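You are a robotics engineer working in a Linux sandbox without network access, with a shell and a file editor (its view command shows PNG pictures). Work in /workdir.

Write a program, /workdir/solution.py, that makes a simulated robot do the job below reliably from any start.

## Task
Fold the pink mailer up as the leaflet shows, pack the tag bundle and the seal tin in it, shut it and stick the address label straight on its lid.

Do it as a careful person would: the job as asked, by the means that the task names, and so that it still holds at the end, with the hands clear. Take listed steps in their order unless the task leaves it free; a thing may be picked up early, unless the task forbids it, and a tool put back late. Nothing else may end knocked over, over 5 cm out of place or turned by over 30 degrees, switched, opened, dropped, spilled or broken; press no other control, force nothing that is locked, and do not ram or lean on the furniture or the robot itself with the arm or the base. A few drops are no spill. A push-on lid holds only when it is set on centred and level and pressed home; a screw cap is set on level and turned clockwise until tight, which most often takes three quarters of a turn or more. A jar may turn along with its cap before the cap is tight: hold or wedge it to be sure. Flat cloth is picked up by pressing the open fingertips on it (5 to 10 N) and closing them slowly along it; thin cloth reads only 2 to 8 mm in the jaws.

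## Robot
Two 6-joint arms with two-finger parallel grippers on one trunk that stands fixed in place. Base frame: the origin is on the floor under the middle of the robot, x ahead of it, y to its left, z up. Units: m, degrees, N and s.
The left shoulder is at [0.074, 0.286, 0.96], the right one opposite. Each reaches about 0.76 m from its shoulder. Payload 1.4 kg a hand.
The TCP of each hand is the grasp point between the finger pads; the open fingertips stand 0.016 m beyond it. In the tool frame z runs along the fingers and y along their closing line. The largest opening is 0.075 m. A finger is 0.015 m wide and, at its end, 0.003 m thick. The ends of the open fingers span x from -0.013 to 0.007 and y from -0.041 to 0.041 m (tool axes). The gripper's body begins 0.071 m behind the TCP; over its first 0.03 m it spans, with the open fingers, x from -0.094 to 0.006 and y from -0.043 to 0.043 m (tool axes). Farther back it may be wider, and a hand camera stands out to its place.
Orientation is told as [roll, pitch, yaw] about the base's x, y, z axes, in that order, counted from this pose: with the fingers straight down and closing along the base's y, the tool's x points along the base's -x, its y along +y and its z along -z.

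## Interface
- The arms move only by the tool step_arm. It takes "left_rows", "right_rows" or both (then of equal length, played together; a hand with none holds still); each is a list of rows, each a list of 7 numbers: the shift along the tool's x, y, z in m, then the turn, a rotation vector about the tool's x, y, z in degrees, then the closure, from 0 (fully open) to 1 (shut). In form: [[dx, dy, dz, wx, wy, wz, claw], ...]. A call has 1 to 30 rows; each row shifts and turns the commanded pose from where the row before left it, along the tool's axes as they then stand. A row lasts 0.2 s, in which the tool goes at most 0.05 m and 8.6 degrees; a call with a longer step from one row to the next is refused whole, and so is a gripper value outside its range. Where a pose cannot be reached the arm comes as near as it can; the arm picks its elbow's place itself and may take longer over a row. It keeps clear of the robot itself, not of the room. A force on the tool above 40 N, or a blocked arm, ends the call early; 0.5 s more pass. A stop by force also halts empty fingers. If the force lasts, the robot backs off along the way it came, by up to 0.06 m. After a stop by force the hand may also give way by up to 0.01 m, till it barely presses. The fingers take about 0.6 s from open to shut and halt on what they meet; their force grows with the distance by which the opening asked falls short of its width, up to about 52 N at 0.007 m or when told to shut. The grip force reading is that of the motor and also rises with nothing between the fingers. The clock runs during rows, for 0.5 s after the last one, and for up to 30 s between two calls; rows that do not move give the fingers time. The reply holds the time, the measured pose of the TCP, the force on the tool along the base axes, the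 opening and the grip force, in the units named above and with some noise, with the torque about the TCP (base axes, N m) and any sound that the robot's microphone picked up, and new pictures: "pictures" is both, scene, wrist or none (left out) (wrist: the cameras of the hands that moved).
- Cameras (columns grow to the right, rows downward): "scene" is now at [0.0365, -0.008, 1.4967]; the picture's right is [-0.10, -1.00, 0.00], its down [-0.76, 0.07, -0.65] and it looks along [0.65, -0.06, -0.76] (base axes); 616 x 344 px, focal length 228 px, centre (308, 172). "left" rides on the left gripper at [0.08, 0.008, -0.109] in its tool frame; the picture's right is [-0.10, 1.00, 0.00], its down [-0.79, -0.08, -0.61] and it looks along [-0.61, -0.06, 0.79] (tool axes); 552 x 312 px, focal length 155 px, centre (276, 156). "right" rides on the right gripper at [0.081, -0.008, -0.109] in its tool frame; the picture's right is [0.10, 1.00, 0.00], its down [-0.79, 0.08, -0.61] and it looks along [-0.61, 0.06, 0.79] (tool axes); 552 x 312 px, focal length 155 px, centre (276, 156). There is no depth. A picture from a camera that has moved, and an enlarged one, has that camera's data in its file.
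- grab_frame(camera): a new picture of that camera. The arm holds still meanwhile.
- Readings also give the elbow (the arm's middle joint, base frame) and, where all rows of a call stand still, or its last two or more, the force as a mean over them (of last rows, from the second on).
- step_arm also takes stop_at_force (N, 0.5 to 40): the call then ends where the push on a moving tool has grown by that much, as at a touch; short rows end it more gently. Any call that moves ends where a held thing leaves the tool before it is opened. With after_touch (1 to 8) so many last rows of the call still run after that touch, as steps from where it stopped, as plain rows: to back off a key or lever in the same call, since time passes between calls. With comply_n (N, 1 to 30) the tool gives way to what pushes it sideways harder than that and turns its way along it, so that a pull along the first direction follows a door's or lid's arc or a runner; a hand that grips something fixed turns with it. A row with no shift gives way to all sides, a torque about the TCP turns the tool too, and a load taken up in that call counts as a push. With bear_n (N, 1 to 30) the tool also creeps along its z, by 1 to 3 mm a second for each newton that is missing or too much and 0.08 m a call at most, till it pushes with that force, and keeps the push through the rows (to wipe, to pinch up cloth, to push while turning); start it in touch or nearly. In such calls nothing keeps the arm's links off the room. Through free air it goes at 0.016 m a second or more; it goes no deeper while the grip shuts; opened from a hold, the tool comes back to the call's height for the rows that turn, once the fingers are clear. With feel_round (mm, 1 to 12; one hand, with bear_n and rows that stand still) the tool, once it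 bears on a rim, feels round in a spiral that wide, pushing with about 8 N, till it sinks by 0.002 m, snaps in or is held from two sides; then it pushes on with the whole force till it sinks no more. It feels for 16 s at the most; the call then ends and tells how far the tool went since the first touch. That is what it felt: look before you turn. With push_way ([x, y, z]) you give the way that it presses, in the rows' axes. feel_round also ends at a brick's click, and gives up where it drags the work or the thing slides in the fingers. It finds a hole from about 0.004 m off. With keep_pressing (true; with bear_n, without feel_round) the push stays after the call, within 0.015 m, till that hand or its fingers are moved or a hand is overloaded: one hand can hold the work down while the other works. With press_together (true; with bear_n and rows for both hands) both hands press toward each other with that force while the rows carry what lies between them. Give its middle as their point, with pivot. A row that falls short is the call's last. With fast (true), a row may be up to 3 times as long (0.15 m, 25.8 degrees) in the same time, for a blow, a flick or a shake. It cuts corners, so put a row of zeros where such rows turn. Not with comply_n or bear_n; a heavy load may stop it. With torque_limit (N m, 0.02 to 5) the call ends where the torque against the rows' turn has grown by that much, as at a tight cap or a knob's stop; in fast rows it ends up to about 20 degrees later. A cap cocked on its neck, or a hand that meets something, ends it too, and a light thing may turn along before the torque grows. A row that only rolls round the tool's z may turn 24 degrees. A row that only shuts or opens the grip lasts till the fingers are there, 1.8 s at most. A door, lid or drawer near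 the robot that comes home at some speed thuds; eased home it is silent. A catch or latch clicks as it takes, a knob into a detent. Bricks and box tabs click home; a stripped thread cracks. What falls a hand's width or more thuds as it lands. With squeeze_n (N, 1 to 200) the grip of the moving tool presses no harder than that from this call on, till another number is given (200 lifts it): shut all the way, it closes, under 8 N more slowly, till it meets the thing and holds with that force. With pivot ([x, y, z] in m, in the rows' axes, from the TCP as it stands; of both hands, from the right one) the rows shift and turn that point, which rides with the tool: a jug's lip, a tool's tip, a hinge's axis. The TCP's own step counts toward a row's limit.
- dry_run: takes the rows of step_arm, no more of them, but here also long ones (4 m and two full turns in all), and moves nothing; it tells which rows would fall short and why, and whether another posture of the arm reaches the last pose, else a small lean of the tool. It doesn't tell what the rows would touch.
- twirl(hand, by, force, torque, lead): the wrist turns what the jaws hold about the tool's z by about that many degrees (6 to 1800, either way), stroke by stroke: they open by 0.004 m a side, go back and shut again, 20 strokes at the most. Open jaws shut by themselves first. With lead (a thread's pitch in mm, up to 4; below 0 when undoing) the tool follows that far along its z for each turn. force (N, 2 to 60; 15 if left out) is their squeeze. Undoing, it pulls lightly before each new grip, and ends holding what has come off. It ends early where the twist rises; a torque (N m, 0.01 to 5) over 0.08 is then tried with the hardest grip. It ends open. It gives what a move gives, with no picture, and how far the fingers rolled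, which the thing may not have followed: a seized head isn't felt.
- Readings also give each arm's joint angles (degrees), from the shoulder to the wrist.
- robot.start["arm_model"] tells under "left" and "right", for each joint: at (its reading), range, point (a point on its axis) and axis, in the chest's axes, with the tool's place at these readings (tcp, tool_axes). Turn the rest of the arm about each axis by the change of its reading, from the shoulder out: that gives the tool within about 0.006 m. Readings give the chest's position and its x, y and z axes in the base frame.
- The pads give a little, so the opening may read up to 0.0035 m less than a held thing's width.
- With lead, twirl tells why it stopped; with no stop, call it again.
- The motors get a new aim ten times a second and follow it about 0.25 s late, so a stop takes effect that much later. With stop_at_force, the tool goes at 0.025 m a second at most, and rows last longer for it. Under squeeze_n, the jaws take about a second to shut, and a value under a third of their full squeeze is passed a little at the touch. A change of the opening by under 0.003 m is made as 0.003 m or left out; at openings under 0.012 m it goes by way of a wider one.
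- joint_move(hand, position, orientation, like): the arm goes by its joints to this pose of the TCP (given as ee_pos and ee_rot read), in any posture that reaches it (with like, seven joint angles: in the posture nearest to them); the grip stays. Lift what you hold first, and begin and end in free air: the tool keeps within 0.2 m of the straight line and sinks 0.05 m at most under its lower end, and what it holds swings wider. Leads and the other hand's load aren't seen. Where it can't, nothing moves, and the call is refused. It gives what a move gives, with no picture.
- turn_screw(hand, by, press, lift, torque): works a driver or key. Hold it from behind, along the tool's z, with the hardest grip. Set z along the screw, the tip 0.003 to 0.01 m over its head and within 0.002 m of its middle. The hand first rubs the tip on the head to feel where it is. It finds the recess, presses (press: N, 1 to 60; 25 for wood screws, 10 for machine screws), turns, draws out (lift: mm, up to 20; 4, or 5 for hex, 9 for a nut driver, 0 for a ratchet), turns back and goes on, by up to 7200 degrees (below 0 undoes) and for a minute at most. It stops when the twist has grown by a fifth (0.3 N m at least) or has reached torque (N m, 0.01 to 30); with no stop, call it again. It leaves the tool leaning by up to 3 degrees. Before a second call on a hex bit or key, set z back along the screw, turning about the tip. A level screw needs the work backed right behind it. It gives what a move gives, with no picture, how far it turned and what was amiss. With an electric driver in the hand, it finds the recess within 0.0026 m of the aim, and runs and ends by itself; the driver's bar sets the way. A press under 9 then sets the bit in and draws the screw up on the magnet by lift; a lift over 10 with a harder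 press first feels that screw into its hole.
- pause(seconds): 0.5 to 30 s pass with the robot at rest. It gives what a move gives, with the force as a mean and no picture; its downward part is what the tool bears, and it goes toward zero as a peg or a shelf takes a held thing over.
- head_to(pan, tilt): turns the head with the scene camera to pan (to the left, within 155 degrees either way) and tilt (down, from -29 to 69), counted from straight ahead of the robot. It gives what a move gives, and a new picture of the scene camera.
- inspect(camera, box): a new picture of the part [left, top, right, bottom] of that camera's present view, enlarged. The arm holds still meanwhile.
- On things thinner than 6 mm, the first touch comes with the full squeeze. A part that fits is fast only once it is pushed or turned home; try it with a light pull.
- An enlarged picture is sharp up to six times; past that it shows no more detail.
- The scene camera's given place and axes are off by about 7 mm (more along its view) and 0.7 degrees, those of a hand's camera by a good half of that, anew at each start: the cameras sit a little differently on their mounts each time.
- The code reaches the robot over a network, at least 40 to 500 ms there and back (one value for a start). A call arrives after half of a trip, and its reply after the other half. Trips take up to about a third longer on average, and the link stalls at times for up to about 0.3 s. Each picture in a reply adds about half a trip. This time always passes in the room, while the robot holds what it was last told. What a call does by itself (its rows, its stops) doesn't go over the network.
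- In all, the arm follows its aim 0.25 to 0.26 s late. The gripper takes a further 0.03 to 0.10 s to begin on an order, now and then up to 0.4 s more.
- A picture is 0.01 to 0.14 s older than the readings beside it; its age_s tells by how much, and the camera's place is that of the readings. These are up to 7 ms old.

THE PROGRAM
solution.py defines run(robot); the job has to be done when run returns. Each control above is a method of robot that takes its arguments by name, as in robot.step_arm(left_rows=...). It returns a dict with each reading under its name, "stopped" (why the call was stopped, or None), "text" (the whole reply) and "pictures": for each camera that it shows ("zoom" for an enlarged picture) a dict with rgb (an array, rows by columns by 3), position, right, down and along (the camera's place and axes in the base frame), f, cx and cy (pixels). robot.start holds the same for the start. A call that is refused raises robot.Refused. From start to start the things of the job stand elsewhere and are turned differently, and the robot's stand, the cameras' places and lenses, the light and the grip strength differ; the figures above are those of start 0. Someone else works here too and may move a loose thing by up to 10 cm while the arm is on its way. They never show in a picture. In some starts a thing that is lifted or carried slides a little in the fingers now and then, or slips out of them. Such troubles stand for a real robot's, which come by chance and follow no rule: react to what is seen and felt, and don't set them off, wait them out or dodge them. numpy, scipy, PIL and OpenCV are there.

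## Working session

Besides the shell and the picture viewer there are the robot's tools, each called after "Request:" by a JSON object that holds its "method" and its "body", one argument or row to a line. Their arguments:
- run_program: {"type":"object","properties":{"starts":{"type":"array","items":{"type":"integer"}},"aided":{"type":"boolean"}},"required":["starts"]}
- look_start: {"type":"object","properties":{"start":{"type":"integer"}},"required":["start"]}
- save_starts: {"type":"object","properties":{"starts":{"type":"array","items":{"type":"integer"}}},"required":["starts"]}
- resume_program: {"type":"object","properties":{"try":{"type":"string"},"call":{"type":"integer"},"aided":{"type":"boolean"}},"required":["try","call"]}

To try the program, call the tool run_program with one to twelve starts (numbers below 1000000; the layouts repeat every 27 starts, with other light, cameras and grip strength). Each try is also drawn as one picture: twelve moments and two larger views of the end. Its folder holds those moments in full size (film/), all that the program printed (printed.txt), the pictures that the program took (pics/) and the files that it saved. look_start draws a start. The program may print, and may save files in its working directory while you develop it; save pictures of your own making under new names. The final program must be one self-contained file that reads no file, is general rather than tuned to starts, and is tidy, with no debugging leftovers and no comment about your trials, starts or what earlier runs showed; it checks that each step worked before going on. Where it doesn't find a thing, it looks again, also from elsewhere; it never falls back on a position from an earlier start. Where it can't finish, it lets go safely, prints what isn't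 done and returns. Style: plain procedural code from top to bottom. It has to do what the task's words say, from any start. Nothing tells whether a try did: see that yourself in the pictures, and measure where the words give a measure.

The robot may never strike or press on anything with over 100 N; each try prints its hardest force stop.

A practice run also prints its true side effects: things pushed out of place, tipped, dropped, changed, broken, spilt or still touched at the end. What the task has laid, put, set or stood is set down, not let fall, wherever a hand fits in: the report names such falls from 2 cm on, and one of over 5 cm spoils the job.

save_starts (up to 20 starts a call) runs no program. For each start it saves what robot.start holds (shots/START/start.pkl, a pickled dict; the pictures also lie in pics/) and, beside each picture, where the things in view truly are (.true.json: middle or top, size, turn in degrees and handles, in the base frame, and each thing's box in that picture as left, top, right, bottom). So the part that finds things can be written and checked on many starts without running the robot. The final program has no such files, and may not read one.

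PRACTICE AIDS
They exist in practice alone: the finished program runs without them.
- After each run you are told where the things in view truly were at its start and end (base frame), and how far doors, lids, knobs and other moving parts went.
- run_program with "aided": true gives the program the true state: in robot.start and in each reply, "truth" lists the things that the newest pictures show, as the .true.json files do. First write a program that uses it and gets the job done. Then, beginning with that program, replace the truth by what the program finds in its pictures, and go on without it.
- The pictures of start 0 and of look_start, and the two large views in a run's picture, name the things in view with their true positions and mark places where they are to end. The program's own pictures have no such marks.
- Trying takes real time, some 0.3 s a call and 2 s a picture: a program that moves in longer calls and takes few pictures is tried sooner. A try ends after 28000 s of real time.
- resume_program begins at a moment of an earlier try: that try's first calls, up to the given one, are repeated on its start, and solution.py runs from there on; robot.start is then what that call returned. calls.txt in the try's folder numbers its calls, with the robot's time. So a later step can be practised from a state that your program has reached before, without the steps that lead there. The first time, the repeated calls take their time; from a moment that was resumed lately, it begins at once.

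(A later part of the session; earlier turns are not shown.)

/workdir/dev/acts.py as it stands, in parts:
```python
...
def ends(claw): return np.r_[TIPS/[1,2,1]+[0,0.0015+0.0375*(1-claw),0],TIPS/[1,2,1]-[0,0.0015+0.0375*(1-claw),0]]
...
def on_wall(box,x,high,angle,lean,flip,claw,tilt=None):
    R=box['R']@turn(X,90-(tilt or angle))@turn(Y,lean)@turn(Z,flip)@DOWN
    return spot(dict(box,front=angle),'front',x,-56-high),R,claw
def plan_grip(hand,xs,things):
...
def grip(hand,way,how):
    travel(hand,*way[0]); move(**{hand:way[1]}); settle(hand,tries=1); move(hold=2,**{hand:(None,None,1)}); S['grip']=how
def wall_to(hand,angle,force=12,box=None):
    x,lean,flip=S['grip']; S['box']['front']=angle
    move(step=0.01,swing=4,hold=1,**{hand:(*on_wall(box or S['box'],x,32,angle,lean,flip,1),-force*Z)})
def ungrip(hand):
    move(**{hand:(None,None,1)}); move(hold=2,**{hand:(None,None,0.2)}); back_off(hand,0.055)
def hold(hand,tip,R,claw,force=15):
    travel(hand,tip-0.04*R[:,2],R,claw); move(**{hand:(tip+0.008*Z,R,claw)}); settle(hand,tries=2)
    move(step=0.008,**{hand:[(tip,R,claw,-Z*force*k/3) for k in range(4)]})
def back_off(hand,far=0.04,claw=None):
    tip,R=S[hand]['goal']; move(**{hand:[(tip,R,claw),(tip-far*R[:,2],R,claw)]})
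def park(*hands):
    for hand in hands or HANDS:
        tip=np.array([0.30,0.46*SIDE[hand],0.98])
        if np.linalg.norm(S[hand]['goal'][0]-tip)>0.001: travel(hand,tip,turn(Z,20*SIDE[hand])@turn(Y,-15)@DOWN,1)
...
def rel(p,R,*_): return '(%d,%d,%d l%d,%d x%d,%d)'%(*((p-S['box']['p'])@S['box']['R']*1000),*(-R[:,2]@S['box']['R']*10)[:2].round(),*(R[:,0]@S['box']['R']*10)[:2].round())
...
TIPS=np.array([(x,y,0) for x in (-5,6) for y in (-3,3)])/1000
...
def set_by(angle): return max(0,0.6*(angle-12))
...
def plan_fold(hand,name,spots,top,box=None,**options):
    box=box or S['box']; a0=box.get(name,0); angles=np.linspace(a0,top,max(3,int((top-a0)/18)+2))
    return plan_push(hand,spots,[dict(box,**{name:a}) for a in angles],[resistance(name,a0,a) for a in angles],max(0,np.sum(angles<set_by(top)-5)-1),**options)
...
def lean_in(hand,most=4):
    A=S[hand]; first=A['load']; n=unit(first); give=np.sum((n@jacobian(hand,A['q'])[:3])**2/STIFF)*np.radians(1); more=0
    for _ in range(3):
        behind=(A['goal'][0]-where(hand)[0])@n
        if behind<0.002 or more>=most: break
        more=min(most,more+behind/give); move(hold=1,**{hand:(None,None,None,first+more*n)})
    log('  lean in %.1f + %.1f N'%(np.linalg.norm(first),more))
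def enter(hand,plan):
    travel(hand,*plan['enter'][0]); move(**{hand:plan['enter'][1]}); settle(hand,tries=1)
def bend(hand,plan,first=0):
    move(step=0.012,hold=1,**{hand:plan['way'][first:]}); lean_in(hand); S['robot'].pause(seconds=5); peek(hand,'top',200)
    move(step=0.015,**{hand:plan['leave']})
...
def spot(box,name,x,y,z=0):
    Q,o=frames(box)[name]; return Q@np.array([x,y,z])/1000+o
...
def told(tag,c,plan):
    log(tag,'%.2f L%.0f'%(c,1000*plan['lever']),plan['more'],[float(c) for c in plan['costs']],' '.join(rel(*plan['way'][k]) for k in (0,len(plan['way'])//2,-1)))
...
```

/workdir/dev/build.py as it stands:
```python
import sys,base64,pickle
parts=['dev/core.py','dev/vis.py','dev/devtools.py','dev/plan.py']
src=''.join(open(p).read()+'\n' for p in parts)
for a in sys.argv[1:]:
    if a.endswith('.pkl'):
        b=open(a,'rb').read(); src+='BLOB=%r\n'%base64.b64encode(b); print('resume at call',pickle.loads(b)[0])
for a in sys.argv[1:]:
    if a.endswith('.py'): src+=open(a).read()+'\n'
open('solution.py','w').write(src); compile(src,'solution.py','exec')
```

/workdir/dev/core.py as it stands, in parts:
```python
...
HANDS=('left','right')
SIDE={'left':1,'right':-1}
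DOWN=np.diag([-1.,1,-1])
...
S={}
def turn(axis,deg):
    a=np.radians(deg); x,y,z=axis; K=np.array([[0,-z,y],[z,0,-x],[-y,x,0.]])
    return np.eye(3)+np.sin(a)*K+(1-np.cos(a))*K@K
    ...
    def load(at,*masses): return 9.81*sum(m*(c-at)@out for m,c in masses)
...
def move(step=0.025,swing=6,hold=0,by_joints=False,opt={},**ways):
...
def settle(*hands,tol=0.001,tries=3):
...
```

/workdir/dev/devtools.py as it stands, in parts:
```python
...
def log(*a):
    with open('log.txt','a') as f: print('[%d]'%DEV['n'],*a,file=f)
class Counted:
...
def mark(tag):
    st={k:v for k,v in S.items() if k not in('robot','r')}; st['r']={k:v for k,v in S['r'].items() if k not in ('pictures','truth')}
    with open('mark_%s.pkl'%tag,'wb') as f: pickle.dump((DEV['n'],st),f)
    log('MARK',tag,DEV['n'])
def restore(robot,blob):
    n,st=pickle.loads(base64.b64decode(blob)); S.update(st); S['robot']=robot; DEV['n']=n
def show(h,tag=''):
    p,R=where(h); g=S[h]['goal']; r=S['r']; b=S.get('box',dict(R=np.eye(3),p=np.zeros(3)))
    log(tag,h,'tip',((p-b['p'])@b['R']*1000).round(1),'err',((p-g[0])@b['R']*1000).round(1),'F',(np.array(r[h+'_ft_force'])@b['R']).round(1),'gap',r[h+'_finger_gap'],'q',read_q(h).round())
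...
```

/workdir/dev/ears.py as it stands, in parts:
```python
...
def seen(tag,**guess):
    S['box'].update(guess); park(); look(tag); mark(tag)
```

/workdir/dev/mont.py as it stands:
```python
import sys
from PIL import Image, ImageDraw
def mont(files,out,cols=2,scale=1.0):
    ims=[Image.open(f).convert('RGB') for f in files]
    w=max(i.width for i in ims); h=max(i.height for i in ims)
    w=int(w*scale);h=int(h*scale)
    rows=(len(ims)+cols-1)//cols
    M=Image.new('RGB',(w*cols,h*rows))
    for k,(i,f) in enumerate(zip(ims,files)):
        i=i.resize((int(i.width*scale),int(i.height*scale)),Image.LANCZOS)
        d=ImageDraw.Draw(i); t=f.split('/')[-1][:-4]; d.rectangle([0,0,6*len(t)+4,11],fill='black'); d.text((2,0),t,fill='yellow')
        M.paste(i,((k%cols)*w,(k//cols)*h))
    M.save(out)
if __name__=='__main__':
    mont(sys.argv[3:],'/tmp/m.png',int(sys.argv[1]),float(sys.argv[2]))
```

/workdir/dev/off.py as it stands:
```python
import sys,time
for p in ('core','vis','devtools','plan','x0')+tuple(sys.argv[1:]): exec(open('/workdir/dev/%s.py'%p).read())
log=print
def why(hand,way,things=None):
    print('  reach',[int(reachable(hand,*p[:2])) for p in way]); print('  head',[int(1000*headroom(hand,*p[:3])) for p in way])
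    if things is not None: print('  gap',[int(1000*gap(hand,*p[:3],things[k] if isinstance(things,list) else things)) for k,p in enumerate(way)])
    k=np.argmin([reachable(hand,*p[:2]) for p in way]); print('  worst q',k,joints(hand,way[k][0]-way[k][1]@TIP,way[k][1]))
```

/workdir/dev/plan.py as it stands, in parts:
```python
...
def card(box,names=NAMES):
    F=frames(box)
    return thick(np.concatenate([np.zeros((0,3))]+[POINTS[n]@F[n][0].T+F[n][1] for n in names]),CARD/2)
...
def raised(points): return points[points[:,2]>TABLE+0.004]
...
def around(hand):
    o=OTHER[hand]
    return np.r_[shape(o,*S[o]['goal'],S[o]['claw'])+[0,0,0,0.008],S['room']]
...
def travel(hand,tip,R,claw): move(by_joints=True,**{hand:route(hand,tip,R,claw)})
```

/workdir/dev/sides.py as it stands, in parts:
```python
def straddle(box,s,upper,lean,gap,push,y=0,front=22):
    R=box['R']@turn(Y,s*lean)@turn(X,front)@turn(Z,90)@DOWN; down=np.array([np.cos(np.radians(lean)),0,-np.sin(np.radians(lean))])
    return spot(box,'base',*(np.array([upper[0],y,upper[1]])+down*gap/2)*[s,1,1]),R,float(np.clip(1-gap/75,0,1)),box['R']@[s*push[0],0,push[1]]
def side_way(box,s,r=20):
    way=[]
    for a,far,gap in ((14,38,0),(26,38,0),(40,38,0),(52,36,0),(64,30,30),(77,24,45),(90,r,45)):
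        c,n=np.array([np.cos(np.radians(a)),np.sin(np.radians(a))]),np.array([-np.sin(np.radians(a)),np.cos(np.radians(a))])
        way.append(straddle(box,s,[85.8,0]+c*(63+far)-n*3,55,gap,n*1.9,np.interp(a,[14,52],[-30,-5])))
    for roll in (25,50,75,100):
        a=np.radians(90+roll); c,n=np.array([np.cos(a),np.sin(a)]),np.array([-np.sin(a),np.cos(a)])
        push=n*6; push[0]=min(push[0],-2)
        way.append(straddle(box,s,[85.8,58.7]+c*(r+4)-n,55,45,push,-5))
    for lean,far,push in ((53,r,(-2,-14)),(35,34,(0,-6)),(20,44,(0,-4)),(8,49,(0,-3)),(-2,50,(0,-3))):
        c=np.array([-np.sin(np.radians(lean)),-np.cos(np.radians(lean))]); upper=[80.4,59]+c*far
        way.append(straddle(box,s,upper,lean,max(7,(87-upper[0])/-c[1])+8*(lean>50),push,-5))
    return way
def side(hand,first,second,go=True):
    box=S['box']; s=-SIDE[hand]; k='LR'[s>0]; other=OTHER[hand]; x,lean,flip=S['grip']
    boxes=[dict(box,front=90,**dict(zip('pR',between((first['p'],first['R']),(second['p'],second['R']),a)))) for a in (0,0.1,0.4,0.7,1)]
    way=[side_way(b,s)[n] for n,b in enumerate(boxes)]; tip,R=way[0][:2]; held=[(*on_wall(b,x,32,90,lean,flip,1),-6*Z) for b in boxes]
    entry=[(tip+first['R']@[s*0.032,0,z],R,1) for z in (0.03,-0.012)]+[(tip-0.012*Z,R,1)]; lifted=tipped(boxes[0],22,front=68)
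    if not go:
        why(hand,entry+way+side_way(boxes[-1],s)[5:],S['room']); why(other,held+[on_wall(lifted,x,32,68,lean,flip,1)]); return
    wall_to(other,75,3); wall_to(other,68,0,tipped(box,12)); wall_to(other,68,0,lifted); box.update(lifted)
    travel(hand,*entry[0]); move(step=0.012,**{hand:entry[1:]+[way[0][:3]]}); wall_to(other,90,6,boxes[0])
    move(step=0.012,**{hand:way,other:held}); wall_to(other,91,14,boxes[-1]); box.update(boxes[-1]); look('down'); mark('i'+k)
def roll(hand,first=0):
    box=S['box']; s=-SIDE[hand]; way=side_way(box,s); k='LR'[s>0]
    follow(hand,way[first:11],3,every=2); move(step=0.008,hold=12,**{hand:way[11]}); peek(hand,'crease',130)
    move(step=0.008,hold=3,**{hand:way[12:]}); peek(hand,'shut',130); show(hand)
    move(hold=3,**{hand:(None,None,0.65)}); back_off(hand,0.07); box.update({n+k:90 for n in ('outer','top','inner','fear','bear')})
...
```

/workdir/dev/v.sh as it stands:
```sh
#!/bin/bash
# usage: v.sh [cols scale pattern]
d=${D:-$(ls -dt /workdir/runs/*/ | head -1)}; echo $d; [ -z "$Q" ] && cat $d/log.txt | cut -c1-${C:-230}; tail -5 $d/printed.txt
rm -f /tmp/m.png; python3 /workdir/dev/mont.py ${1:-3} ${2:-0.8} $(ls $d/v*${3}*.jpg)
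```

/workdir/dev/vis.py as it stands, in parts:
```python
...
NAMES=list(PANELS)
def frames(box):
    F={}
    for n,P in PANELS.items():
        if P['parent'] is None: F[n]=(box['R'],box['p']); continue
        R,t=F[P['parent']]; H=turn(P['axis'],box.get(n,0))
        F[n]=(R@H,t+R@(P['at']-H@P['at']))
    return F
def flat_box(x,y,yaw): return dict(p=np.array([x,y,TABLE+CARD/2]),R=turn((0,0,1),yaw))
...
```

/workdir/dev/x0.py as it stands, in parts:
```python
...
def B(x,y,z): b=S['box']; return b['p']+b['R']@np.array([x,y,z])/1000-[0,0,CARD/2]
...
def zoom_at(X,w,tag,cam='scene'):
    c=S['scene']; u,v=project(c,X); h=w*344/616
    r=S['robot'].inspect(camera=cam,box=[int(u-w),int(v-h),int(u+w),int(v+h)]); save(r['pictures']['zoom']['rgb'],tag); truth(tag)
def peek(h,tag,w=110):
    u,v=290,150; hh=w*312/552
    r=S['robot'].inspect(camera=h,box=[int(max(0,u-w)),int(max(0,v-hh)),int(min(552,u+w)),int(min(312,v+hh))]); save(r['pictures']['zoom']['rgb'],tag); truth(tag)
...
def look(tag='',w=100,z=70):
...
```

View /tmp/m.png

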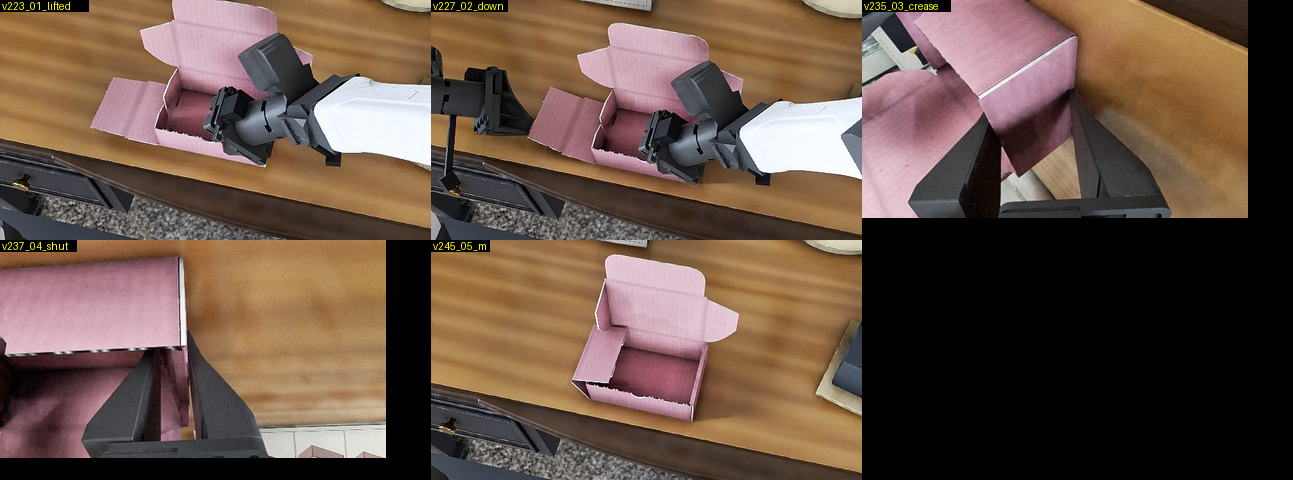

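```bash
cd /workdir; python3 - <<'E'
s=open('dev/sides.py').read()
a=s.index("    for lean,far,push in ((53"); b=s.index('def side(hand')
s=s[:a]+'''    for lean,left,far,push in ((53,53,r,(-2,-14)),(35,36,34,(0,-5)),(15,31,44,(0,-2)),(-4,28,48,(0,-1)),(-4,14,49,(0,0)),(-4,0,50,(0,0))):
        upper=[80.4,59]-far*np.array([np.sin(np.radians(left)),np.cos(np.radians(left))])
        way.append(straddle(box,s,upper,lean,max(5,(87-upper[0])/np.cos(np.radians(lean)))+8*(lean>50),push,-5))
    return way
'''+s[b:]
s=s.replace("move(step=0.008,hold=3,**{hand:way[12:]}); peek(hand,'shut',130); show(hand)","move(step=0.008,hold=1,**{hand:way[12:15]}); peek(hand,'deep',130); show(hand); move(step=0.002,hold=3,**{hand:way[15:]}); peek(hand,'shut',130); show(hand)")
open('dev/sides.py','w').write(s)
E
cat > dev/lid.py <<'E'
def wing(hand,top=150,go=True):
    box=S['box']; s=-SIDE[hand]; name='wing'+'LR'[s>0]
    c,plan=plan_fold(hand,name,[(name,s*x,y) for x,y in ((116,165),(112,155))],top,things=around(hand)); told(name,c,plan)
    if go: enter(hand,plan); bend(hand,plan); box[name]=set_by(top); park(hand)
E
cat > dev/e40.py <<'E'
def run(robot):
    robot=Counted(robot); restore(robot,BLOB); box=S['box']; box.update(outerL=0,topL=0,innerL=0)
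    roll('left'); park('left'); look('locked'); mark('m')
    ungrip('right'); seen('n')
    c,o=plan_grip('left',(-25,-40),np.r_[raised(card(box,[n for n in NAMES if n not in ('front','fearL','fearR')])),S['room']]); log('grip',c,o[1]); grip('left',*o); wall_to('left',90,14)
    wing('right'); look('wing'); mark('o')
E
python3 dev/build.py dev/x0.py dev/acts.py dev/ears.py dev/sides.py dev/lid.py dev/e40.py runs/055_start0/mark_l.pkl
```

```text
resume at call 227
```

Request:
{"method": "resume_program", "body": {
  "try": "055_start0",
  "call": 227,
  "aided": true
}}

```text
start 0: the program ran to its end; ended at 597 s after 36 calls; force stops 0; side effects: swap box front is still touched; picture: runs/056_start0/film.png
truly, at the start (base frame, m): pink mailer middle [0.428, 0.124, 0.751], turned -103.0 degrees; tag bundle middle [0.436, -0.348, 0.768], turned -18.0 degrees; pink mailer inside top [0.432, 0.123, 0.752], turned -103.0 degrees; seal tin middle [0.412, -0.421, 0.767], turned -18.0 degrees; address label middle [0.464, -0.262, 0.834], turned -18.0 degrees; pink mailer right front ear middle [0.322, 0.038, 0.751], turned to -0.0 degrees (shut 90.0, open 0.0); pink mailer front wall middle [0.345, 0.143, 0.751], turned to 0.0 degrees (shut 90.0, open 0.0); pink mailer right outer wall middle [0.401, 0.012, 0.751], turned to -0.0 degrees (shut 90.0, open 0.0); pink mailer right wall top middle [0.394, -0.019, 0.751], turned to 0.0 degrees (shut 90.0, open 0.0); pink mailer right inner wall middle [0.387, -0.049, 0.751], turned to 0.0 degrees (shut 90.0, open 0.0); pink mailer right back ear middle [0.484, -0.001, 0.751], turned to 0.0 degrees (shut 90.0, open 0.0); pink mailer left front ear middle [0.371, 0.248, 0.751], turned to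 -0.0 degrees (shut 90.0, open 0.0); pink mailer back wall middle [0.511, 0.104, 0.751], turned to -0.0 degrees (shut 90.0, open 0.0); pink mailer left outer wall middle [0.454, 0.236, 0.751], turned to -0.0 degrees (shut 90.0, open 0.0); pink mailer left wall top middle [0.461, 0.266, 0.751], turned to 0.0 degrees (shut 90.0, open 0.0); label feeder middle [0.476, -0.223, 0.796], turned -18.0 degrees
truly, at the end (base frame, m): pink mailer middle [0.383, 0.148, 0.751], turned -91.0 degrees; tag bundle middle [0.436, -0.348, 0.768], turned -18.0 degrees; pink mailer inside top [0.387, 0.147, 0.752], turned -91.0 degrees; seal tin middle [0.412, -0.421, 0.767], turned -18.0 degrees; address label middle [0.464, -0.262, 0.834], turned -18.0 degrees; pink mailer front wall middle [0.327, 0.149, 0.78], turned to 89.7 degrees (shut 90.0, open 0.0); pink mailer left front ear middle [0.354, 0.232, 0.779], turned to 89.5 degrees (shut 90.0, open 0.0); pink mailer left inner wall middle [0.385, 0.228, 0.781], turned to 92.9 degrees (shut 90.0, open 0.0); pink mailer left wall top middle [0.386, 0.231, 0.809], turned to 86.4 degrees (shut 90.0, open 0.0); pink mailer left outer wall middle [0.386, 0.234, 0.78], turned to 89.5 degrees (shut 90.0, open 0.0); pink mailer left back ear middle [0.418, 0.23, 0.779], turned to 89.5 degrees (shut 90.0, open 0.0); pink mailer back wall middle [0.441, 0.146, 0.78], turned to 87.6 degrees (shut 90.0, open 0.0); pink mailer right inner wall middle [0.381, 0.066, 0.781], turned to 92.8 degrees (shut 90.0, open 0.0); pink mailer right wall top middle [0.381, 0.064, 0.809], turned to 87.3 degrees (shut 90.0, open 0.0); pink mailer right outer wall middle [0.381, 0.062, 0.78], turned to 89.6 degrees (shut 90.0, open 0.0); pink mailer left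 lid wing middle [0.426, 0.223, 0.867], turned to 92.3 degrees (shut 90.0, open 0.0)
truly, parts that move: pink mailer right front ear turns from 90 (shut) to 0 (open) degrees: -0 at the start, -0 to -0 on the way, -0 at the end; pink mailer front wall turns from 90 (shut) to 0 (open) degrees: 0 at the start, 0 to 90.3 on the way, 89.7 at the end; pink mailer right outer wall turns from 90 (shut) to 0 (open) degrees: -0 at the start, -0 to 89.6 on the way, 89.6 at the end; pink mailer right wall top turns from 90 (shut) to 0 (open) degrees: 0 at the start, 0 to 87.4 on the way, 87.3 at the end; pink mailer right inner wall turns from 90 (shut) to 0 (open) degrees: 0 at the start, 0 to 92.9 on the way, 92.8 at the end; pink mailer right back ear turns from 90 (shut) to 0 (open) degrees: 0 at the start, 0 to 89.5 on the way, 89.5 at the end; pink mailer left front ear turns from 90 (shut) to 0 (open) degrees: -0 at the start, -0 to 91.1 on the way, 89.5 at the end; pink mailer back wall turns from 90 (shut) to 0 (open) degrees: -0 at the start, -0 to 87.6 on the way, 87.6 at the end
```

```bash
cd /workdir; C=190 dev/v.sh 4 0.65 | grep -v ' f ('
```

```text
/workdir/runs/056_start0/
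[235]    T crease 382 144 751 -91 t0 | front 90 fearL 90 bearL 90 outerL 90 topL 103 innerL 27 wingL 78 bearR 90 outerR 90 topR 87 innerR 93
[236]   STOP stopped in row 5 (left hand): the held thing left the tool; the commanded pose is now the measured one []
[238]    T deep 383 144 751 -91 t0 | front 90 back 87 fearL 90 bearL 90 outerL 90 topL 103 innerL 55 bearR 90 outerR 90 topR 87 innerR 93
[238]  left tip [-73.6  -6.6  12.3] err [-1.1 -1.6 -5.3] F [-3.7 -2.8  1.4] gap 0.0278 q [-18.  20.  43.   7.  10. -17.]
[240]    T shut 384 143 751 -92 t0 | front 90 back 87 fearL 90 bearL 90 outerL 90 topL 86 innerL 95 bearR 90 outerR 90 topR 87 innerR 93
[240]  left tip [-81.6  -4.   10.9] err [2.1 1.  1.7] F [ 0.7 -0.7  8.3] gap 0.007 q [-16.  20.  43.   6.   9. -16.]
[244]    T locked 384 143 751 -92 t0 | front 90 back 87 lid -1 fearL 90 outerL 90 topL 86 innerL 93 bearR 90 outerR 90 topR 87 innerR 93
[244] MARK m 244
[249]    T n 386 148 751 -91 t0 | front 90 lid -1 tuck -1 fearL 90 bearL 90 outerL 90 topL 86 innerL 93 wingL 92
[249] MARK n 249
[249] grip 0.25 (-25, np.int64(-15), 0)
[254] wingR 0.40 L38 [4, 1, 0, 0, 0, 0, 0, 0, 0, 0] [0.5, 0.3, 0.3, 0.3, 0.3, 0.3, 0.3, 0.3, 0.3, 0.7] (116,73,108 l9,-2 x1,-9) (85,25,111 l9,-2 x2,-7) (47,40,110 l9,-2 x4,0)
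[258]   lean in 2.8 + 0.0 N
[260]    T top 383 148 751 -91 t0 | front 90 lid -7 tuck -1 fearL 90 bearL 90 outerL 90 topL 86 innerL 93 bearR 90 topR 87 wingR 160
[263]    T wing 383 148 751 -91 t0 | front 90 back 88 fearL 90 bearL 90 outerL 90 topL 86 innerL 93 wingL 92 outerR 90 topR 87 innerR 93
[263] MARK o 263
```

View /tmp/m.png

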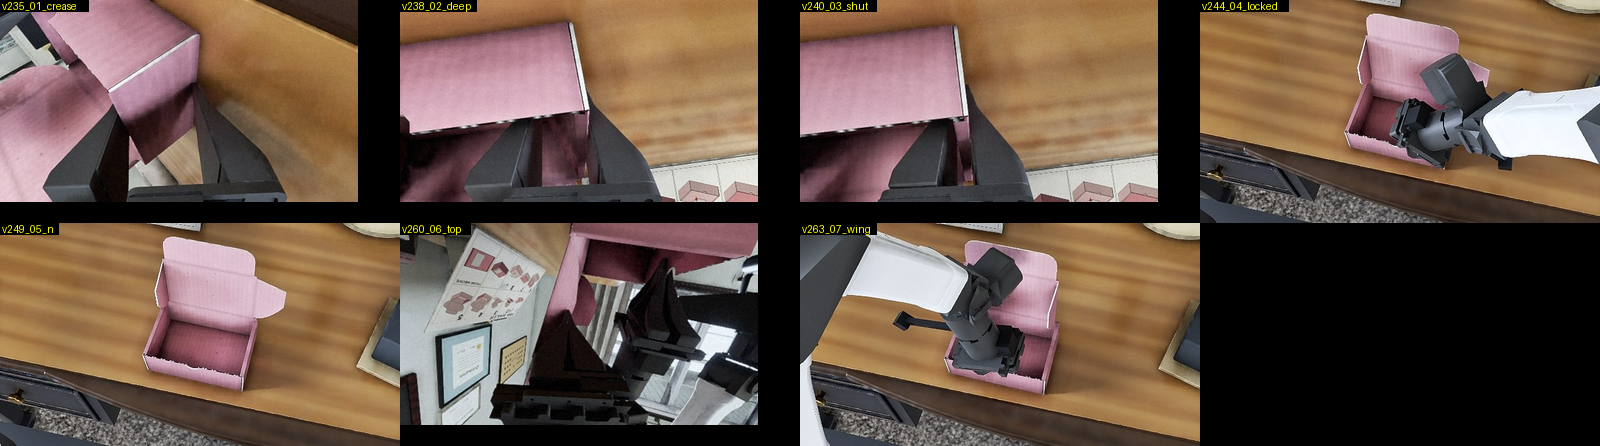

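```bash
cd /workdir; cat > dev/e41.py <<'E'
def run(robot):
    robot=Counted(robot); restore(robot,BLOB); box=S['box']; h='left'; s=-1
    def at(lean,gap,push,z=10): return straddle(box,s,[83.4-gap/2,z],lean,gap,push,-12,32)
    tip,R,c,_=at(0,22,(0,0)); travel(h,tip-0.07*R[:,2],R,c); move(left=(tip,R,c)); settle(h,tries=1)
    move(hold=2,left=at(8,14,(0,0))); peek(h,'a',130); show(h)
    move(hold=3,left=at(8,7,(0,-2))); peek(h,'b',130); show(h)
    move(hold=3,left=at(-2,6,(0,-3))); peek(h,'c',130); show(h)
    move(hold=3,left=at(-8,6,(0,-3))); peek(h,'d',130); show(h)
    move(hold=3,left=at(0,22,(0,0))); peek(h,'e',130); back_off(h,0.07)
    R=box['R']@turn(Y,s*10)@turn(X,25)@turn(Z,90)@DOWN; tip=spot(box,'base',-81,-15,59)
    move(left=(tip+0.02*Z,R,1)); move(left=(tip+0.006*Z,R,1)); settle(h,tries=2)
    for F in (5,12,20):
        move(hold=4,left=(tip,R,1,-F*Z)); peek(h,'F%d'%F,130); show(h)
    back_off(h); peek(h,'off',130)
E
python3 dev/build.py dev/x0.py dev/acts.py dev/ears.py dev/sides.py dev/lid.py dev/e41.py runs/056_start0/mark_m.pkl
```

```text
resume at call 244
```

Request:
{"method": "resume_program", "body": {
  "try": "056_start0",
  "call": 244,
  "aided": true
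}}

```text
start 0: the program ran to its end; ended at 579 s after 26 calls; force stops 0; side effects: swap box front is still touched; picture: runs/057_start0/film.png
truly, at the start (base frame, m): pink mailer middle [0.428, 0.124, 0.751], turned -103.0 degrees; tag bundle middle [0.436, -0.348, 0.768], turned -18.0 degrees; pink mailer inside top [0.432, 0.123, 0.752], turned -103.0 degrees; seal tin middle [0.412, -0.421, 0.767], turned -18.0 degrees; address label middle [0.464, -0.262, 0.834], turned -18.0 degrees; pink mailer right front ear middle [0.322, 0.038, 0.751], turned to -0.0 degrees (shut 90.0, open 0.0); pink mailer front wall middle [0.345, 0.143, 0.751], turned to 0.0 degrees (shut 90.0, open 0.0); pink mailer right outer wall middle [0.401, 0.012, 0.751], turned to -0.0 degrees (shut 90.0, open 0.0); pink mailer right wall top middle [0.394, -0.019, 0.751], turned to 0.0 degrees (shut 90.0, open 0.0); pink mailer right inner wall middle [0.387, -0.049, 0.751], turned to 0.0 degrees (shut 90.0, open 0.0); pink mailer right back ear middle [0.484, -0.001, 0.751], turned to 0.0 degrees (shut 90.0, open 0.0); pink mailer left front ear middle [0.371, 0.248, 0.751], turned to -0.0 degrees (shut 90.0, open 0.0); pink mailer back wall middle [0.511, 0.104, 0.751], turned to -0.0 degrees (shut 90.0, open 0.0); pink mailer left outer wall middle [0.454, 0.236, 0.751], turned to -0.0 degrees (shut 90.0, open 0.0); pink mailer left wall top middle [0.461, 0.266, 0.751], turned to 0.0 degrees (shut 90.0, open 0.0); label feeder middle [0.476, -0.223, 0.796], turned -18.0 degrees
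truly, at the end (base frame, m): pink mailer middle [0.393, 0.143, 0.752], turned -93.0 degrees; tag bundle middle [0.436, -0.348, 0.768], turned -18.0 degrees; pink mailer inside top [0.397, 0.143, 0.753], turned -93.0 degrees; seal tin middle [0.412, -0.421, 0.767], turned -18.0 degrees; pink mailer front wall middle [0.336, 0.146, 0.78], turned to 88.5 degrees (shut 90.0, open 0.0); pink mailer left wall top middle [0.397, 0.227, 0.81], turned to 88.4 degrees (shut 90.0, open 0.0); pink mailer right inner wall middle [0.388, 0.062, 0.781], turned to 92.4 degrees (shut 90.0, open 0.0); pink mailer left front ear middle [0.365, 0.228, 0.779], turned to 89.5 degrees (shut 90.0, open 0.0); pink mailer right outer wall middle [0.388, 0.057, 0.781], turned to 89.5 degrees (shut 90.0, open 0.0); pink mailer right wall top middle [0.388, 0.059, 0.81], turned to 86.9 degrees (shut 90.0, open 0.0); pink mailer left lid wing middle [0.424, 0.218, 0.863], turned to 92.4 degrees (shut 90.0, open 0.0); pink mailer left inner wall middle [0.397, 0.224, 0.781], turned to 90.9 degrees (shut 90.0, open 0.0); pink mailer left outer wall middle [0.398, 0.229, 0.781], turned to 89.5 degrees (shut 90.0, open 0.0); pink mailer left back ear middle [0.429, 0.225, 0.78], turned to 89.5 degrees (shut 90.0, open 0.0); pink mailer back wall middle [0.449, 0.14, 0.781], turned to 88.9 degrees (shut 90.0, open 0.0); pink mailer lid middle [0.442, 0.14, 0.865], turned to 8.4 degrees (shut 90.0, open 0.0)
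truly, parts that move: pink mailer right front ear turns from 90 (shut) to 0 (open) degrees: -0 at the start, -0 to -0 on the way, -0 at the end; pink mailer front wall turns from 90 (shut) to 0 (open) degrees: 0 at the start, 0 to 90.2 on the way, 88.5 at the end; pink mailer right outer wall turns from 90 (shut) to 0 (open) degrees: -0 at the start, -0 to 89.6 on the way, 89.5 at the end; pink mailer right wall top turns from 90 (shut) to 0 (open) degrees: 0 at the start, 0 to 87.4 on the way, 86.9 at the end; pink mailer right inner wall turns from 90 (shut) to 0 (open) degrees: 0 at the start, 0 to 92.9 on the way, 92.4 at the end; pink mailer right back ear turns from 90 (shut) to 0 (open) degrees: 0 at the start, 0 to 89.5 on the way, 89.5 at the end; pink mailer left front ear turns from 90 (shut) to 0 (open) degrees: -0 at the start, -0 to 91.1 on the way, 89.5 at the end; pink mailer back wall turns from 90 (shut) to 0 (open) degrees: -0 at the start, -0 to 89 on the way, 88.9 at the end
```

```bash
cd /workdir; C=190 dev/v.sh 5 0.55 | sed 's/front.*outerL/outerL/; s/bearR.*//'
```

```text
/workdir/runs/057_start0/
[249]    T a 384 143 751 -92 t0 | outerL 90 topL 86 innerL 93 wingL 69 
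[249]  left tip [-82.3 -11.1   8. ] err [ 1.1  0.9 -1. ] F [1.5 1.9 0. ] gap 0.0141 q [-10.  15.  58. -17.  -2. -14.]
[250]   SOUND ['heard: click, click']
[251]    T b 384 144 751 -92 t0 | outerL 90 topL 88 innerL 91 wingL 69 
[251]  left tip [-82.2 -11.9   7.4] err [ 1.2  0.1 -2.1] F [ 3.7 -0.6  5.7] gap 0.01 q [-10.  15.  58. -17.  -2. -13.]
[253]    T c 384 144 751 -92 t0 | outerL 90 topL 90 innerL 91 wingL 82 
[253]  left tip [-85.1 -12.1   7. ] err [-1.7 -0.1 -3.1] F [-3.  -2.4  1.2] gap 0.0063 q [-17.  16.  56. -14.  10. -15.]
[255]    T d 385 143 751 -92 t0 | outerL 90 topL 90 innerL 91 wingL 86 outerR 90 topR 87 innerR 93 wingR 1
[255]  left tip [-84.5 -11.1   7.9] err [-1.1  0.9 -2.5] F [-12.   -4.1   6.8] gap 0.007 q [-19.  17.  55. -11.  14. -17.]
[257]    T e 385 143 751 -92 t0 | outerL 90 topL 90 innerL 91 wingL 89 
[264]    T F5 385 143 751 -92 t0 | outerL 90 topL 88 innerL 91 wingL 93 
[264]  left tip [-78.5 -13.7  65.4] err [2.5 1.3 6.4] F [ 0.7 -7.4 16.5] gap 0.0 q [ -8.   6.  47.  10.  -7. -12.]
[266]    T F12 393 143 751 -93 t0 | outerL 90 topL 88 innerL 91 wingL 94 
[266]  left tip [-78.6 -36.7  49.3] err [  2.4 -21.7  -9.7] F [ 2.1 -3.5 13.7] gap 0.0 q [ -9.   8.  49.  11.  -8. -12.]
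[268]    T F20 393 143 751 -93 t0 | outerL 90 topL 88 innerL 91 wingL 94 
[268]  left tip [-78.6 -36.7  49.3] err [  2.4 -21.7  -9.7] F [ 0.9 -3.6 13.9] gap 0.0 q [ -9.   8.  49.  11.  -8. -12.]
[270]    T off 393 143 752 -93 t1 | outerL 90 topL 88 innerL 91 wingL 92 outerR 90 topR 87 innerR 92
```

View /tmp/m.png

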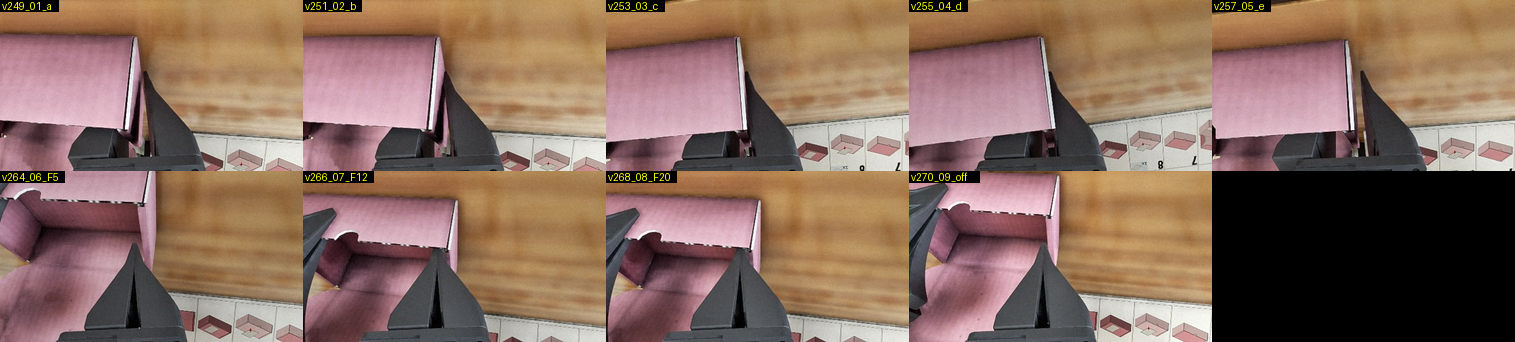

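```bash
cd /workdir; python3 - <<'E'
s=open('dev/sides.py').read()
s=s.replace("(-4,0,50,(0,0))):","(-4,0,50,(0,0)),(3,7,50,(0,0)),(8,7,50,(0,0)),(8,0,50,(0,-2)),(0,0,50,(0,-2))):")
s=s.replace("move(step=0.002,hold=3,**{hand:way[15:]}); peek(hand,'shut',130); show(hand)","move(step=0.002,hold=3,**{hand:way[15:17]}); move(hold=2,**{hand:way[17:19]}); move(hold=3,**{hand:way[19]}); move(hold=2,**{hand:way[20]}); peek(hand,'shut',130); show(hand)")
open('dev/sides.py','w').write(s)
E
cat >> dev/lid.py <<'E'
def at_tuck(box,lid,tuck,r,lean,claw,side=0,push=0):
    state=dict(box,lid=lid,tuck=tuck); R=box['R']@turn(Z,side)@turn(X,lean)@turn(Z,90)@DOWN; n=frames(state)['tuck'][0][:,2]
    return spot(state,'tuck',0,223.4+r)-n*((n@R@ends(claw).T).max()+CARD/2),R,claw,n*push
def on_edge(box,lid,d,lean,claw):
    R=box['R']@turn(X,lean)@turn(Z,90)@DOWN
    return spot(dict(box,lid=lid,tuck=0),'tuck',0,277.3)+R@[-0.006,0,d/1000],R,claw
E
cat > /tmp/o.py <<'E'
exec(open('/workdir/dev/off.py').read().replace('tuple(sys.argv[1:])',"('acts','sides','lid')"))
S['box']=box=dict(flat_box(0.385,0.15,-90),back=88,front=90)
for h in HANDS:
  for lean in (45,55):
    print(h,lean); why(h,[on_edge(box,a,d,lean,0) for a,d in ((0,15),(20,30),(40,40),(55,30))])
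  for lean in (15,30,45):
    print(h,'t',lean); why(h,[at_tuck(box,a,t,38,lean,0) for a,t in ((60,0),(92,0),(92,45),(92,85),(52,48),(56,80),(55,110),(72,102))])
print(rel(*on_edge(box,0,15,55,0)))
E
python3 /tmp/o.py
```

```text
left 45
  reach [62, 52, 39, 30]
  head [182, 136, 82, 41]
  worst q 3 (array([-39.7784, -12.7407,  52.0527,  13.1448,  26.8991, -30.4848]), np.float64(-0.6196686158656257))
left 55
  reach [52, 42, 31, 22]
  head [164, 119, 66, 22]
  worst q 3 (array([-43.7998, -16.4342,  60.2635,   0.3023,  34.5391, -28.8124]), np.float64(-0.7254063947390537))
left t 15
  reach [40, 40, 39, 43, 44, 50, 52, 47]
  head [117, 33, 18, 32, 102, 81, 82, 54]
  worst q 2 (array([-32.0415,  13.7259,  43.292 ,  20.1855,   7.8923, -31.1551]), np.float64(-0.49289788188453443))
left t 30
  reach [42, 27, 26, 28, 40, 36, 38, 32]
  head [78, -4, -12, 8, 64, 39, 42, 16]
  worst q 2 (array([-37.978 ,   6.4145,  56.9068,   2.2087,  17.9194, -34.0617]), np.float64(-0.6838598099049044))
left t 45
  reach [29, 15, 13, 16, 27, 23, 24, 19]
  head [38, -35, -25, -4, 24, 0, 11, 0]
  worst q 2 (array([-45.3276,   5.4346,  69.0459, -19.5897,  30.1888, -35.5738]), np.float64(-0.8219959507942406))
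right 45
  reach [-22, -1, 19, 32]
  head [174, 136, 82, 41]
  worst q 0 (array([ 55.7973,  64.7435, -76.2392,  72.1544, -35.79  ,  46.1335]), np.float64(1.18358826604685))
right 55
  reach [0, 17, 34, 36]
  head [164, 119, 66, 22]
  worst q 0 (array([ 58.0711,  57.1837, -58.33  ,  54.0826, -44.0446,  42.6281]), np.float64(0.9515449965340492))
right t 15
  reach [-10, 16, 17, 11, -6, 0, -4, 5]
  head [117, 33, 18, 32, 102, 81, 82, 54]
  worst q 0 (array([ 60.3666,  68.5281, -76.2392,  90.1641, -13.001 ,  59.5054]), np.float64(1.0636664830639282))
right t 30
  reach [13, 35, 37, 34, 17, 22, 20, 28]
  head [78, -4, -12, 8, 64, 39, 42, 16]
  worst q 0 (array([ 65.1829,  51.5976, -42.3191,  67.0998, -26.9894,  61.8994]), np.float64(0.8298162563595981))
right t 45
  reach [34, 44, 44, 45, 37, 43, 41, 45]
  head [38, -35, -25, -4, 24, 0, 11, 0]
  worst q 0 (array([ 70.0189,  44.2092, -24.3501,  51.2751, -41.6473,  62.7876]), np.float64(0.617185189434355))
(0,79,217 l0,-8 x0,-6)
```

```bash
cd /workdir; python3 - <<'E'
s=open('dev/lid.py').read()
s=s[:s.index('def at_tuck')]+'''def at_tuck(box,lid,tuck,r,lean,push=(0,0),roll=180):
    state=dict(box,lid=lid,tuck=tuck); R=box['R']@turn(X,lean)@turn(Z,roll)@DOWN; n=frames(state)['tuck'][0][:,2]
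    return spot(state,'tuck',0,223.4+r)-n*((n@R@TIPS.T).max()+CARD/2),R,1,box['R']@[0,*push]
def on_edge(box,lid,d,lean,roll=180):
    R=box['R']@turn(X,lean)@turn(Z,roll)@DOWN; under=-np.sign(R[2,1])
    return spot(dict(box,lid=lid,tuck=0),'tuck',0,277.3)+R@[0.002,-under*(0.003+0.3*d/1000),d/1000],R,1
def shutting(box,lid,tuck,r,lean,lid_share,tuck_share):
    a,t=np.radians([lid+90-box['back'] if 0 else lid,tuck]); normal=0.147*tuck_share/r*1000; along=(normal*(r/1000+0.11*np.cos(t))-0.156*lid_share)/(0.11*np.sin(t))
    return at_tuck(box,lid,tuck,r,lean,normal*np.array([-np.cos(a+t),-np.sin(a+t)])+along*np.array([np.sin(a+t),-np.cos(a+t)]))
'''
open('dev/lid.py','w').write(s)
E
cat > /tmp/o.py <<'E'
exec(open('/workdir/dev/off.py').read().replace('tuple(sys.argv[1:])',"('acts','sides','lid')"))
import pickle; S.update(pickle.load(open('/workdir/runs/056_start0/mark_o.pkl','rb'))[1]); print(S['grip']); b0=S['box']
for x in (0.37,0.42):
  S['box']=box=dict(flat_box(x,0.12,180),back=88,front=90)
  why('left',[on_wall(dict(box,**flat_box(x,0.12,a)),-25,32,90,-15,0,1) for a in (-90,-120,-150,-180)])
  why('left',[on_edge(box,a,d,45) for a,d in ((0,15),(20,30),(40,40),(55,30))])
  why('left',[at_tuck(box,a,t,38,30) for a,t in ((60,0),(92,0),(92,45),(92,85),(52,48),(56,80),(55,110),(72,102))])
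  why('right',[(B(0,62,0),box['R']@turn(X,-17)@turn(Z,180)@DOWN,1),(B(0,30,60),box['R']@turn(X,-25)@turn(Z,180)@DOWN,1)])
for a in ((52,48,42,30,0,0),(60,62,42,30,0.3,0.35),(55,88,42,30,0.1,1),(55,112,42,35,0.1,1),(72,104,36,35,0.5,0.85)):
    p=shutting(box,*a); print(rel(*p),(p[3]@box['R']).round(1))
E
python3 /tmp/o.py
```

```text
(-25, np.int64(-15), 0)
  reach [44, 21, -13, -43]
  head [98, 98, 98, 98]
  worst q 3 (array([-20.0597,  34.0116,  12.5983,  57.5177,  -5.0931, 160.5718]), np.float64(0.02028854592563928))
  reach [40, 38, 38, 37]
  head [210, 197, 173, 154]
  worst q 3 (array([ -1.3395,  22.6852,  16.0521,  49.9236, -44.9843,  -1.894 ]), np.float64(-0.039980893288633954))
  reach [32, 46, 53, 57, 35, 42, 45, 50]
  head [167, 102, 74, 62, 158, 139, 130, 100]
  worst q 0 (array([ -3.7963,  20.9932,  12.4705,  54.3472, -29.9274,  -4.3815]), np.float64(0.022518142192716258))
  reach [50, 49]
  head [51, 105]
  worst q 1 (array([ 41.4705,  47.8171, -12.8236,  37.8455,  18.4614,  44.2799]), np.float64(0.4475147650346876))
  reach [54, 17, -15, -45]
  head [98, 98, 98, 98]
  worst q 3 (array([-17.6556,  43.1346,  -3.3416,  64.5302,  -4.5023, 162.9104]), np.float64(0.29408006236562056))
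  reach [33, 31, 32, 31]
  head [241, 228, 197, 171]
  worst q 3 (array([ -1.173 ,  32.8238,   0.5761,  55.4273, -44.988 ,  -1.6586]), np.float64(0.228089965915662))
  reach [27, 40, 46, 49, 30, 36, 39, 43]
  head [181, 102, 74, 62, 166, 139, 130, 100]
  worst q 0 (array([ -3.3277,  31.563 ,  -3.2221,  59.7397, -29.9442,  -3.8411]), np.float64(0.29208595944897525))
  reach [27, 24]
  head [51, 105]
  worst q 1 (array([ 37.7561,  58.1272, -32.2315,  48.1691,  19.5198,  40.5144]), np.float64(0.7192458239794931))
(0,-67,124 l0,-5 x10,0) [0. 0. 0.]
(0,-71,95 l0,-5 x10,0) [-0.   1.2 -0.7]
(0,-57,92 l0,-5 x10,0) [-0.   3.6 -1.1]
(0,-42,83 l0,-6 x10,0) [ 0.   3.4 -0.9]
(0,-51,59 l0,-6 x10,0) [ 0.   3.4 -0.7]
```

```bash
cd /workdir; cat > dev/e42.py <<'E'
def run(robot):
    robot=Counted(robot); restore(robot,BLOB); box=S['box']; box.update(wingR=92)
    def turned(*yaws):
        for a in yaws: wall_to('left',90,0,dict(box,R=turn(Z,a),p=np.array([0.385,0.13,0.757])))
        box.update(flat_box(0.385,0.13,a)); wall_to('left',90,3); ungrip('left')
    turned(-95,-125); first=on_wall(box,0,32,90,0,180,0.4); grip('left',[(first[0]+0.05*Z,*first[1:]),first],(0,0,180)); turned(-130,-155,-180); seen('p')
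    way=[on_edge(box,a,d,45) for a,d in ((0,15),(10,25),(20,32),(40,40),(55,35))]; tip,R,_=way[0]
    travel('left',tip+0.02*Z,R,1); settle('left',tries=1)
    move(step=0.008,left=way[:3]); zoom_at(B(0,0,90),120,'lid20')
    move(step=0.01,left=way[3:]+[at_tuck(box,65,0,32,35)]); zoom_at(B(0,0,90),120,'lid65')
    move(step=0.008,hold=2,left=[at_tuck(box,a,0,34,30,(0,-1)) for a in (78,92)]); look('lid90',120); mark('q')
    R=box['R']@turn(X,-25)@turn(Z,180)@DOWN; hold('right',B(0,15,60),R,1,12)
    move(step=0.008,hold=2,left=[at_tuck(box,92,t,36,30,4*np.array([-np.cos(np.radians(92+t)),-np.sin(np.radians(92+t))])) for t in (5,25,45,65,88)]); lean_in('left'); robot.pause(seconds=5); look('tuck',120)
    move(left=[at_tuck(box,92,t,36,30) for t in (65,45,25)]); back_off('left',0.09); back_off('right'); seen('r')
E
python3 dev/build.py dev/x0.py dev/acts.py dev/ears.py dev/sides.py dev/lid.py dev/e42.py runs/056_start0/mark_o.pkl
```

```text
resume at call 263
```

Request:
{"method": "resume_program", "body": {
  "try": "056_start0",
  "call": 263,
  "aided": true
}}

```text
start 0: the program ran to its end; ended at 684 s after 44 calls; force stops 0; side effects: none; picture: runs/058_start0/film.png
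truly, at the start (base frame, m): pink mailer middle [0.428, 0.124, 0.751], turned -103.0 degrees; tag bundle middle [0.436, -0.348, 0.768], turned -18.0 degrees; pink mailer inside top [0.432, 0.123, 0.752], turned -103.0 degrees; seal tin middle [0.412, -0.421, 0.767], turned -18.0 degrees; address label middle [0.464, -0.262, 0.834], turned -18.0 degrees; pink mailer right front ear middle [0.322, 0.038, 0.751], turned to -0.0 degrees (shut 90.0, open 0.0); pink mailer front wall middle [0.345, 0.143, 0.751], turned to 0.0 degrees (shut 90.0, open 0.0); pink mailer right outer wall middle [0.401, 0.012, 0.751], turned to -0.0 degrees (shut 90.0, open 0.0); pink mailer right wall top middle [0.394, -0.019, 0.751], turned to 0.0 degrees (shut 90.0, open 0.0); pink mailer right inner wall middle [0.387, -0.049, 0.751], turned to 0.0 degrees (shut 90.0, open 0.0); pink mailer right back ear middle [0.484, -0.001, 0.751], turned to 0.0 degrees (shut 90.0, open 0.0); pink mailer left front ear middle [0.371, 0.248, 0.751], turned to -0.0 degrees (shut 90.0, open 0.0); pink mailer back wall middle [0.511, 0.104, 0.751], turned to -0.0 degrees (shut 90.0, open 0.0); pink mailer left outer wall middle [0.454, 0.236, 0.751], turned to -0.0 degrees (shut 90.0, open 0.0); pink mailer left wall top middle [0.461, 0.266, 0.751], turned to 0.0 degrees (shut 90.0, open 0.0); label feeder middle [0.476, -0.223, 0.796], turned -18.0 degrees
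truly, at the end (base frame, m): pink mailer middle [0.38, 0.135, 0.751], turned -178.0 degrees; tag bundle middle [0.436, -0.348, 0.768], turned -18.0 degrees; pink mailer inside top [0.381, 0.131, 0.752], turned -178.0 degrees; seal tin middle [0.412, -0.421, 0.767], turned -18.0 degrees; address label middle [0.464, -0.262, 0.834], turned -18.0 degrees; pink mailer tuck flap middle [0.379, 0.198, 0.87], turned to 31.2 degrees (shut 90.0, open 0.0); swap goods board middle [0.45, -0.305, 0.754], turned -18.0 degrees; pink mailer front wall middle [0.379, 0.19, 0.78], turned to 91.3 degrees (shut 90.0, open 0.0); pink mailer right lid wing middle [0.304, 0.138, 0.822], turned to 94.0 degrees (shut 90.0, open 0.0); label feeder middle [0.476, -0.223, 0.796], turned -18.0 degrees; pink mailer right wall top middle [0.297, 0.133, 0.809], turned to 87.2 degrees (shut 90.0, open 0.0); pink mailer lid middle [0.381, 0.126, 0.839], turned to 55.4 degrees (shut 90.0, open 0.0); pink mailer right inner wall middle [0.299, 0.133, 0.781], turned to 92.7 degrees (shut 90.0, open 0.0); pink mailer right outer wall middle [0.294, 0.133, 0.78], turned to 89.6 degrees (shut 90.0, open 0.0); pink mailer left lid wing middle [0.457, 0.142, 0.822], turned to 92.3 degrees (shut 90.0, open 0.0); pink mailer left wall top middle [0.464, 0.138, 0.809], turned to 86.6 degrees (shut 90.0, open 0.0)
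truly, parts that move: pink mailer right front ear turns from 90 (shut) to 0 (open) degrees: -0 at the start, -0 to -0 on the way, -0 at the end; pink mailer front wall turns from 90 (shut) to 0 (open) degrees: 0 at the start, 0 to 91.4 on the way, 91.3 at the end; pink mailer right outer wall turns from 90 (shut) to 0 (open) degrees: -0 at the start, -0 to 89.6 on the way, 89.6 at the end; pink mailer right wall top turns from 90 (shut) to 0 (open) degrees: 0 at the start, 0 to 87.3 on the way, 87.2 at the end; pink mailer right inner wall turns from 90 (shut) to 0 (open) degrees: 0 at the start, 0 to 92.8 on the way, 92.7 at the end; pink mailer right back ear turns from 90 (shut) to 0 (open) degrees: 0 at the start, 0 to 89.5 on the way, 89.5 at the end; pink mailer left front ear turns from 90 (shut) to 0 (open) degrees: -0 at the start, -0 to 89.5 on the way, 89.5 at the end; pink mailer back wall turns from 90 (shut) to 0 (open) degrees: -0 at the start, -0 to 91.4 on the way, 91.3 at the end
```

```bash
cd /workdir; C=190 dev/v.sh 3 0.7 | sed -E 's/(fear|bear|outer|top|inner)[LR] [0-9]+ ?//g'
```

```text
/workdir/runs/058_start0/
[283]    T p 384 130 751 180 t0 | front 90 lid -1 tuck -1 wingL 92 wingR 94
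[283] MARK p 283
[287]    T lid20 385 130 751 180 t0 | front 90 back 89 lid 7 tuck 2 wingL 92 wingR 94
[289]    T lid65 385 130 757 180 t6 | front 90 back 91 lid 52 tuck 25 wingL 92 wingR 94
[291]    T lid90 385 132 764 180 t14 | front 90 back 91 lid 84 tuck 23 wingL 92 wingR 94
[291] MARK q 291
[299]   lean in 4.0 + 4.0 N
[301]    T tuck 383 129 751 179 t0 | front 91 back 91 lid 87 tuck 57 wingL 92 wingR 94
[307]    T r 380 135 751 -178 t0 | front 91 lid 55 tuck 31 wingL 92 wingR 94
[307] MARK r 307
```

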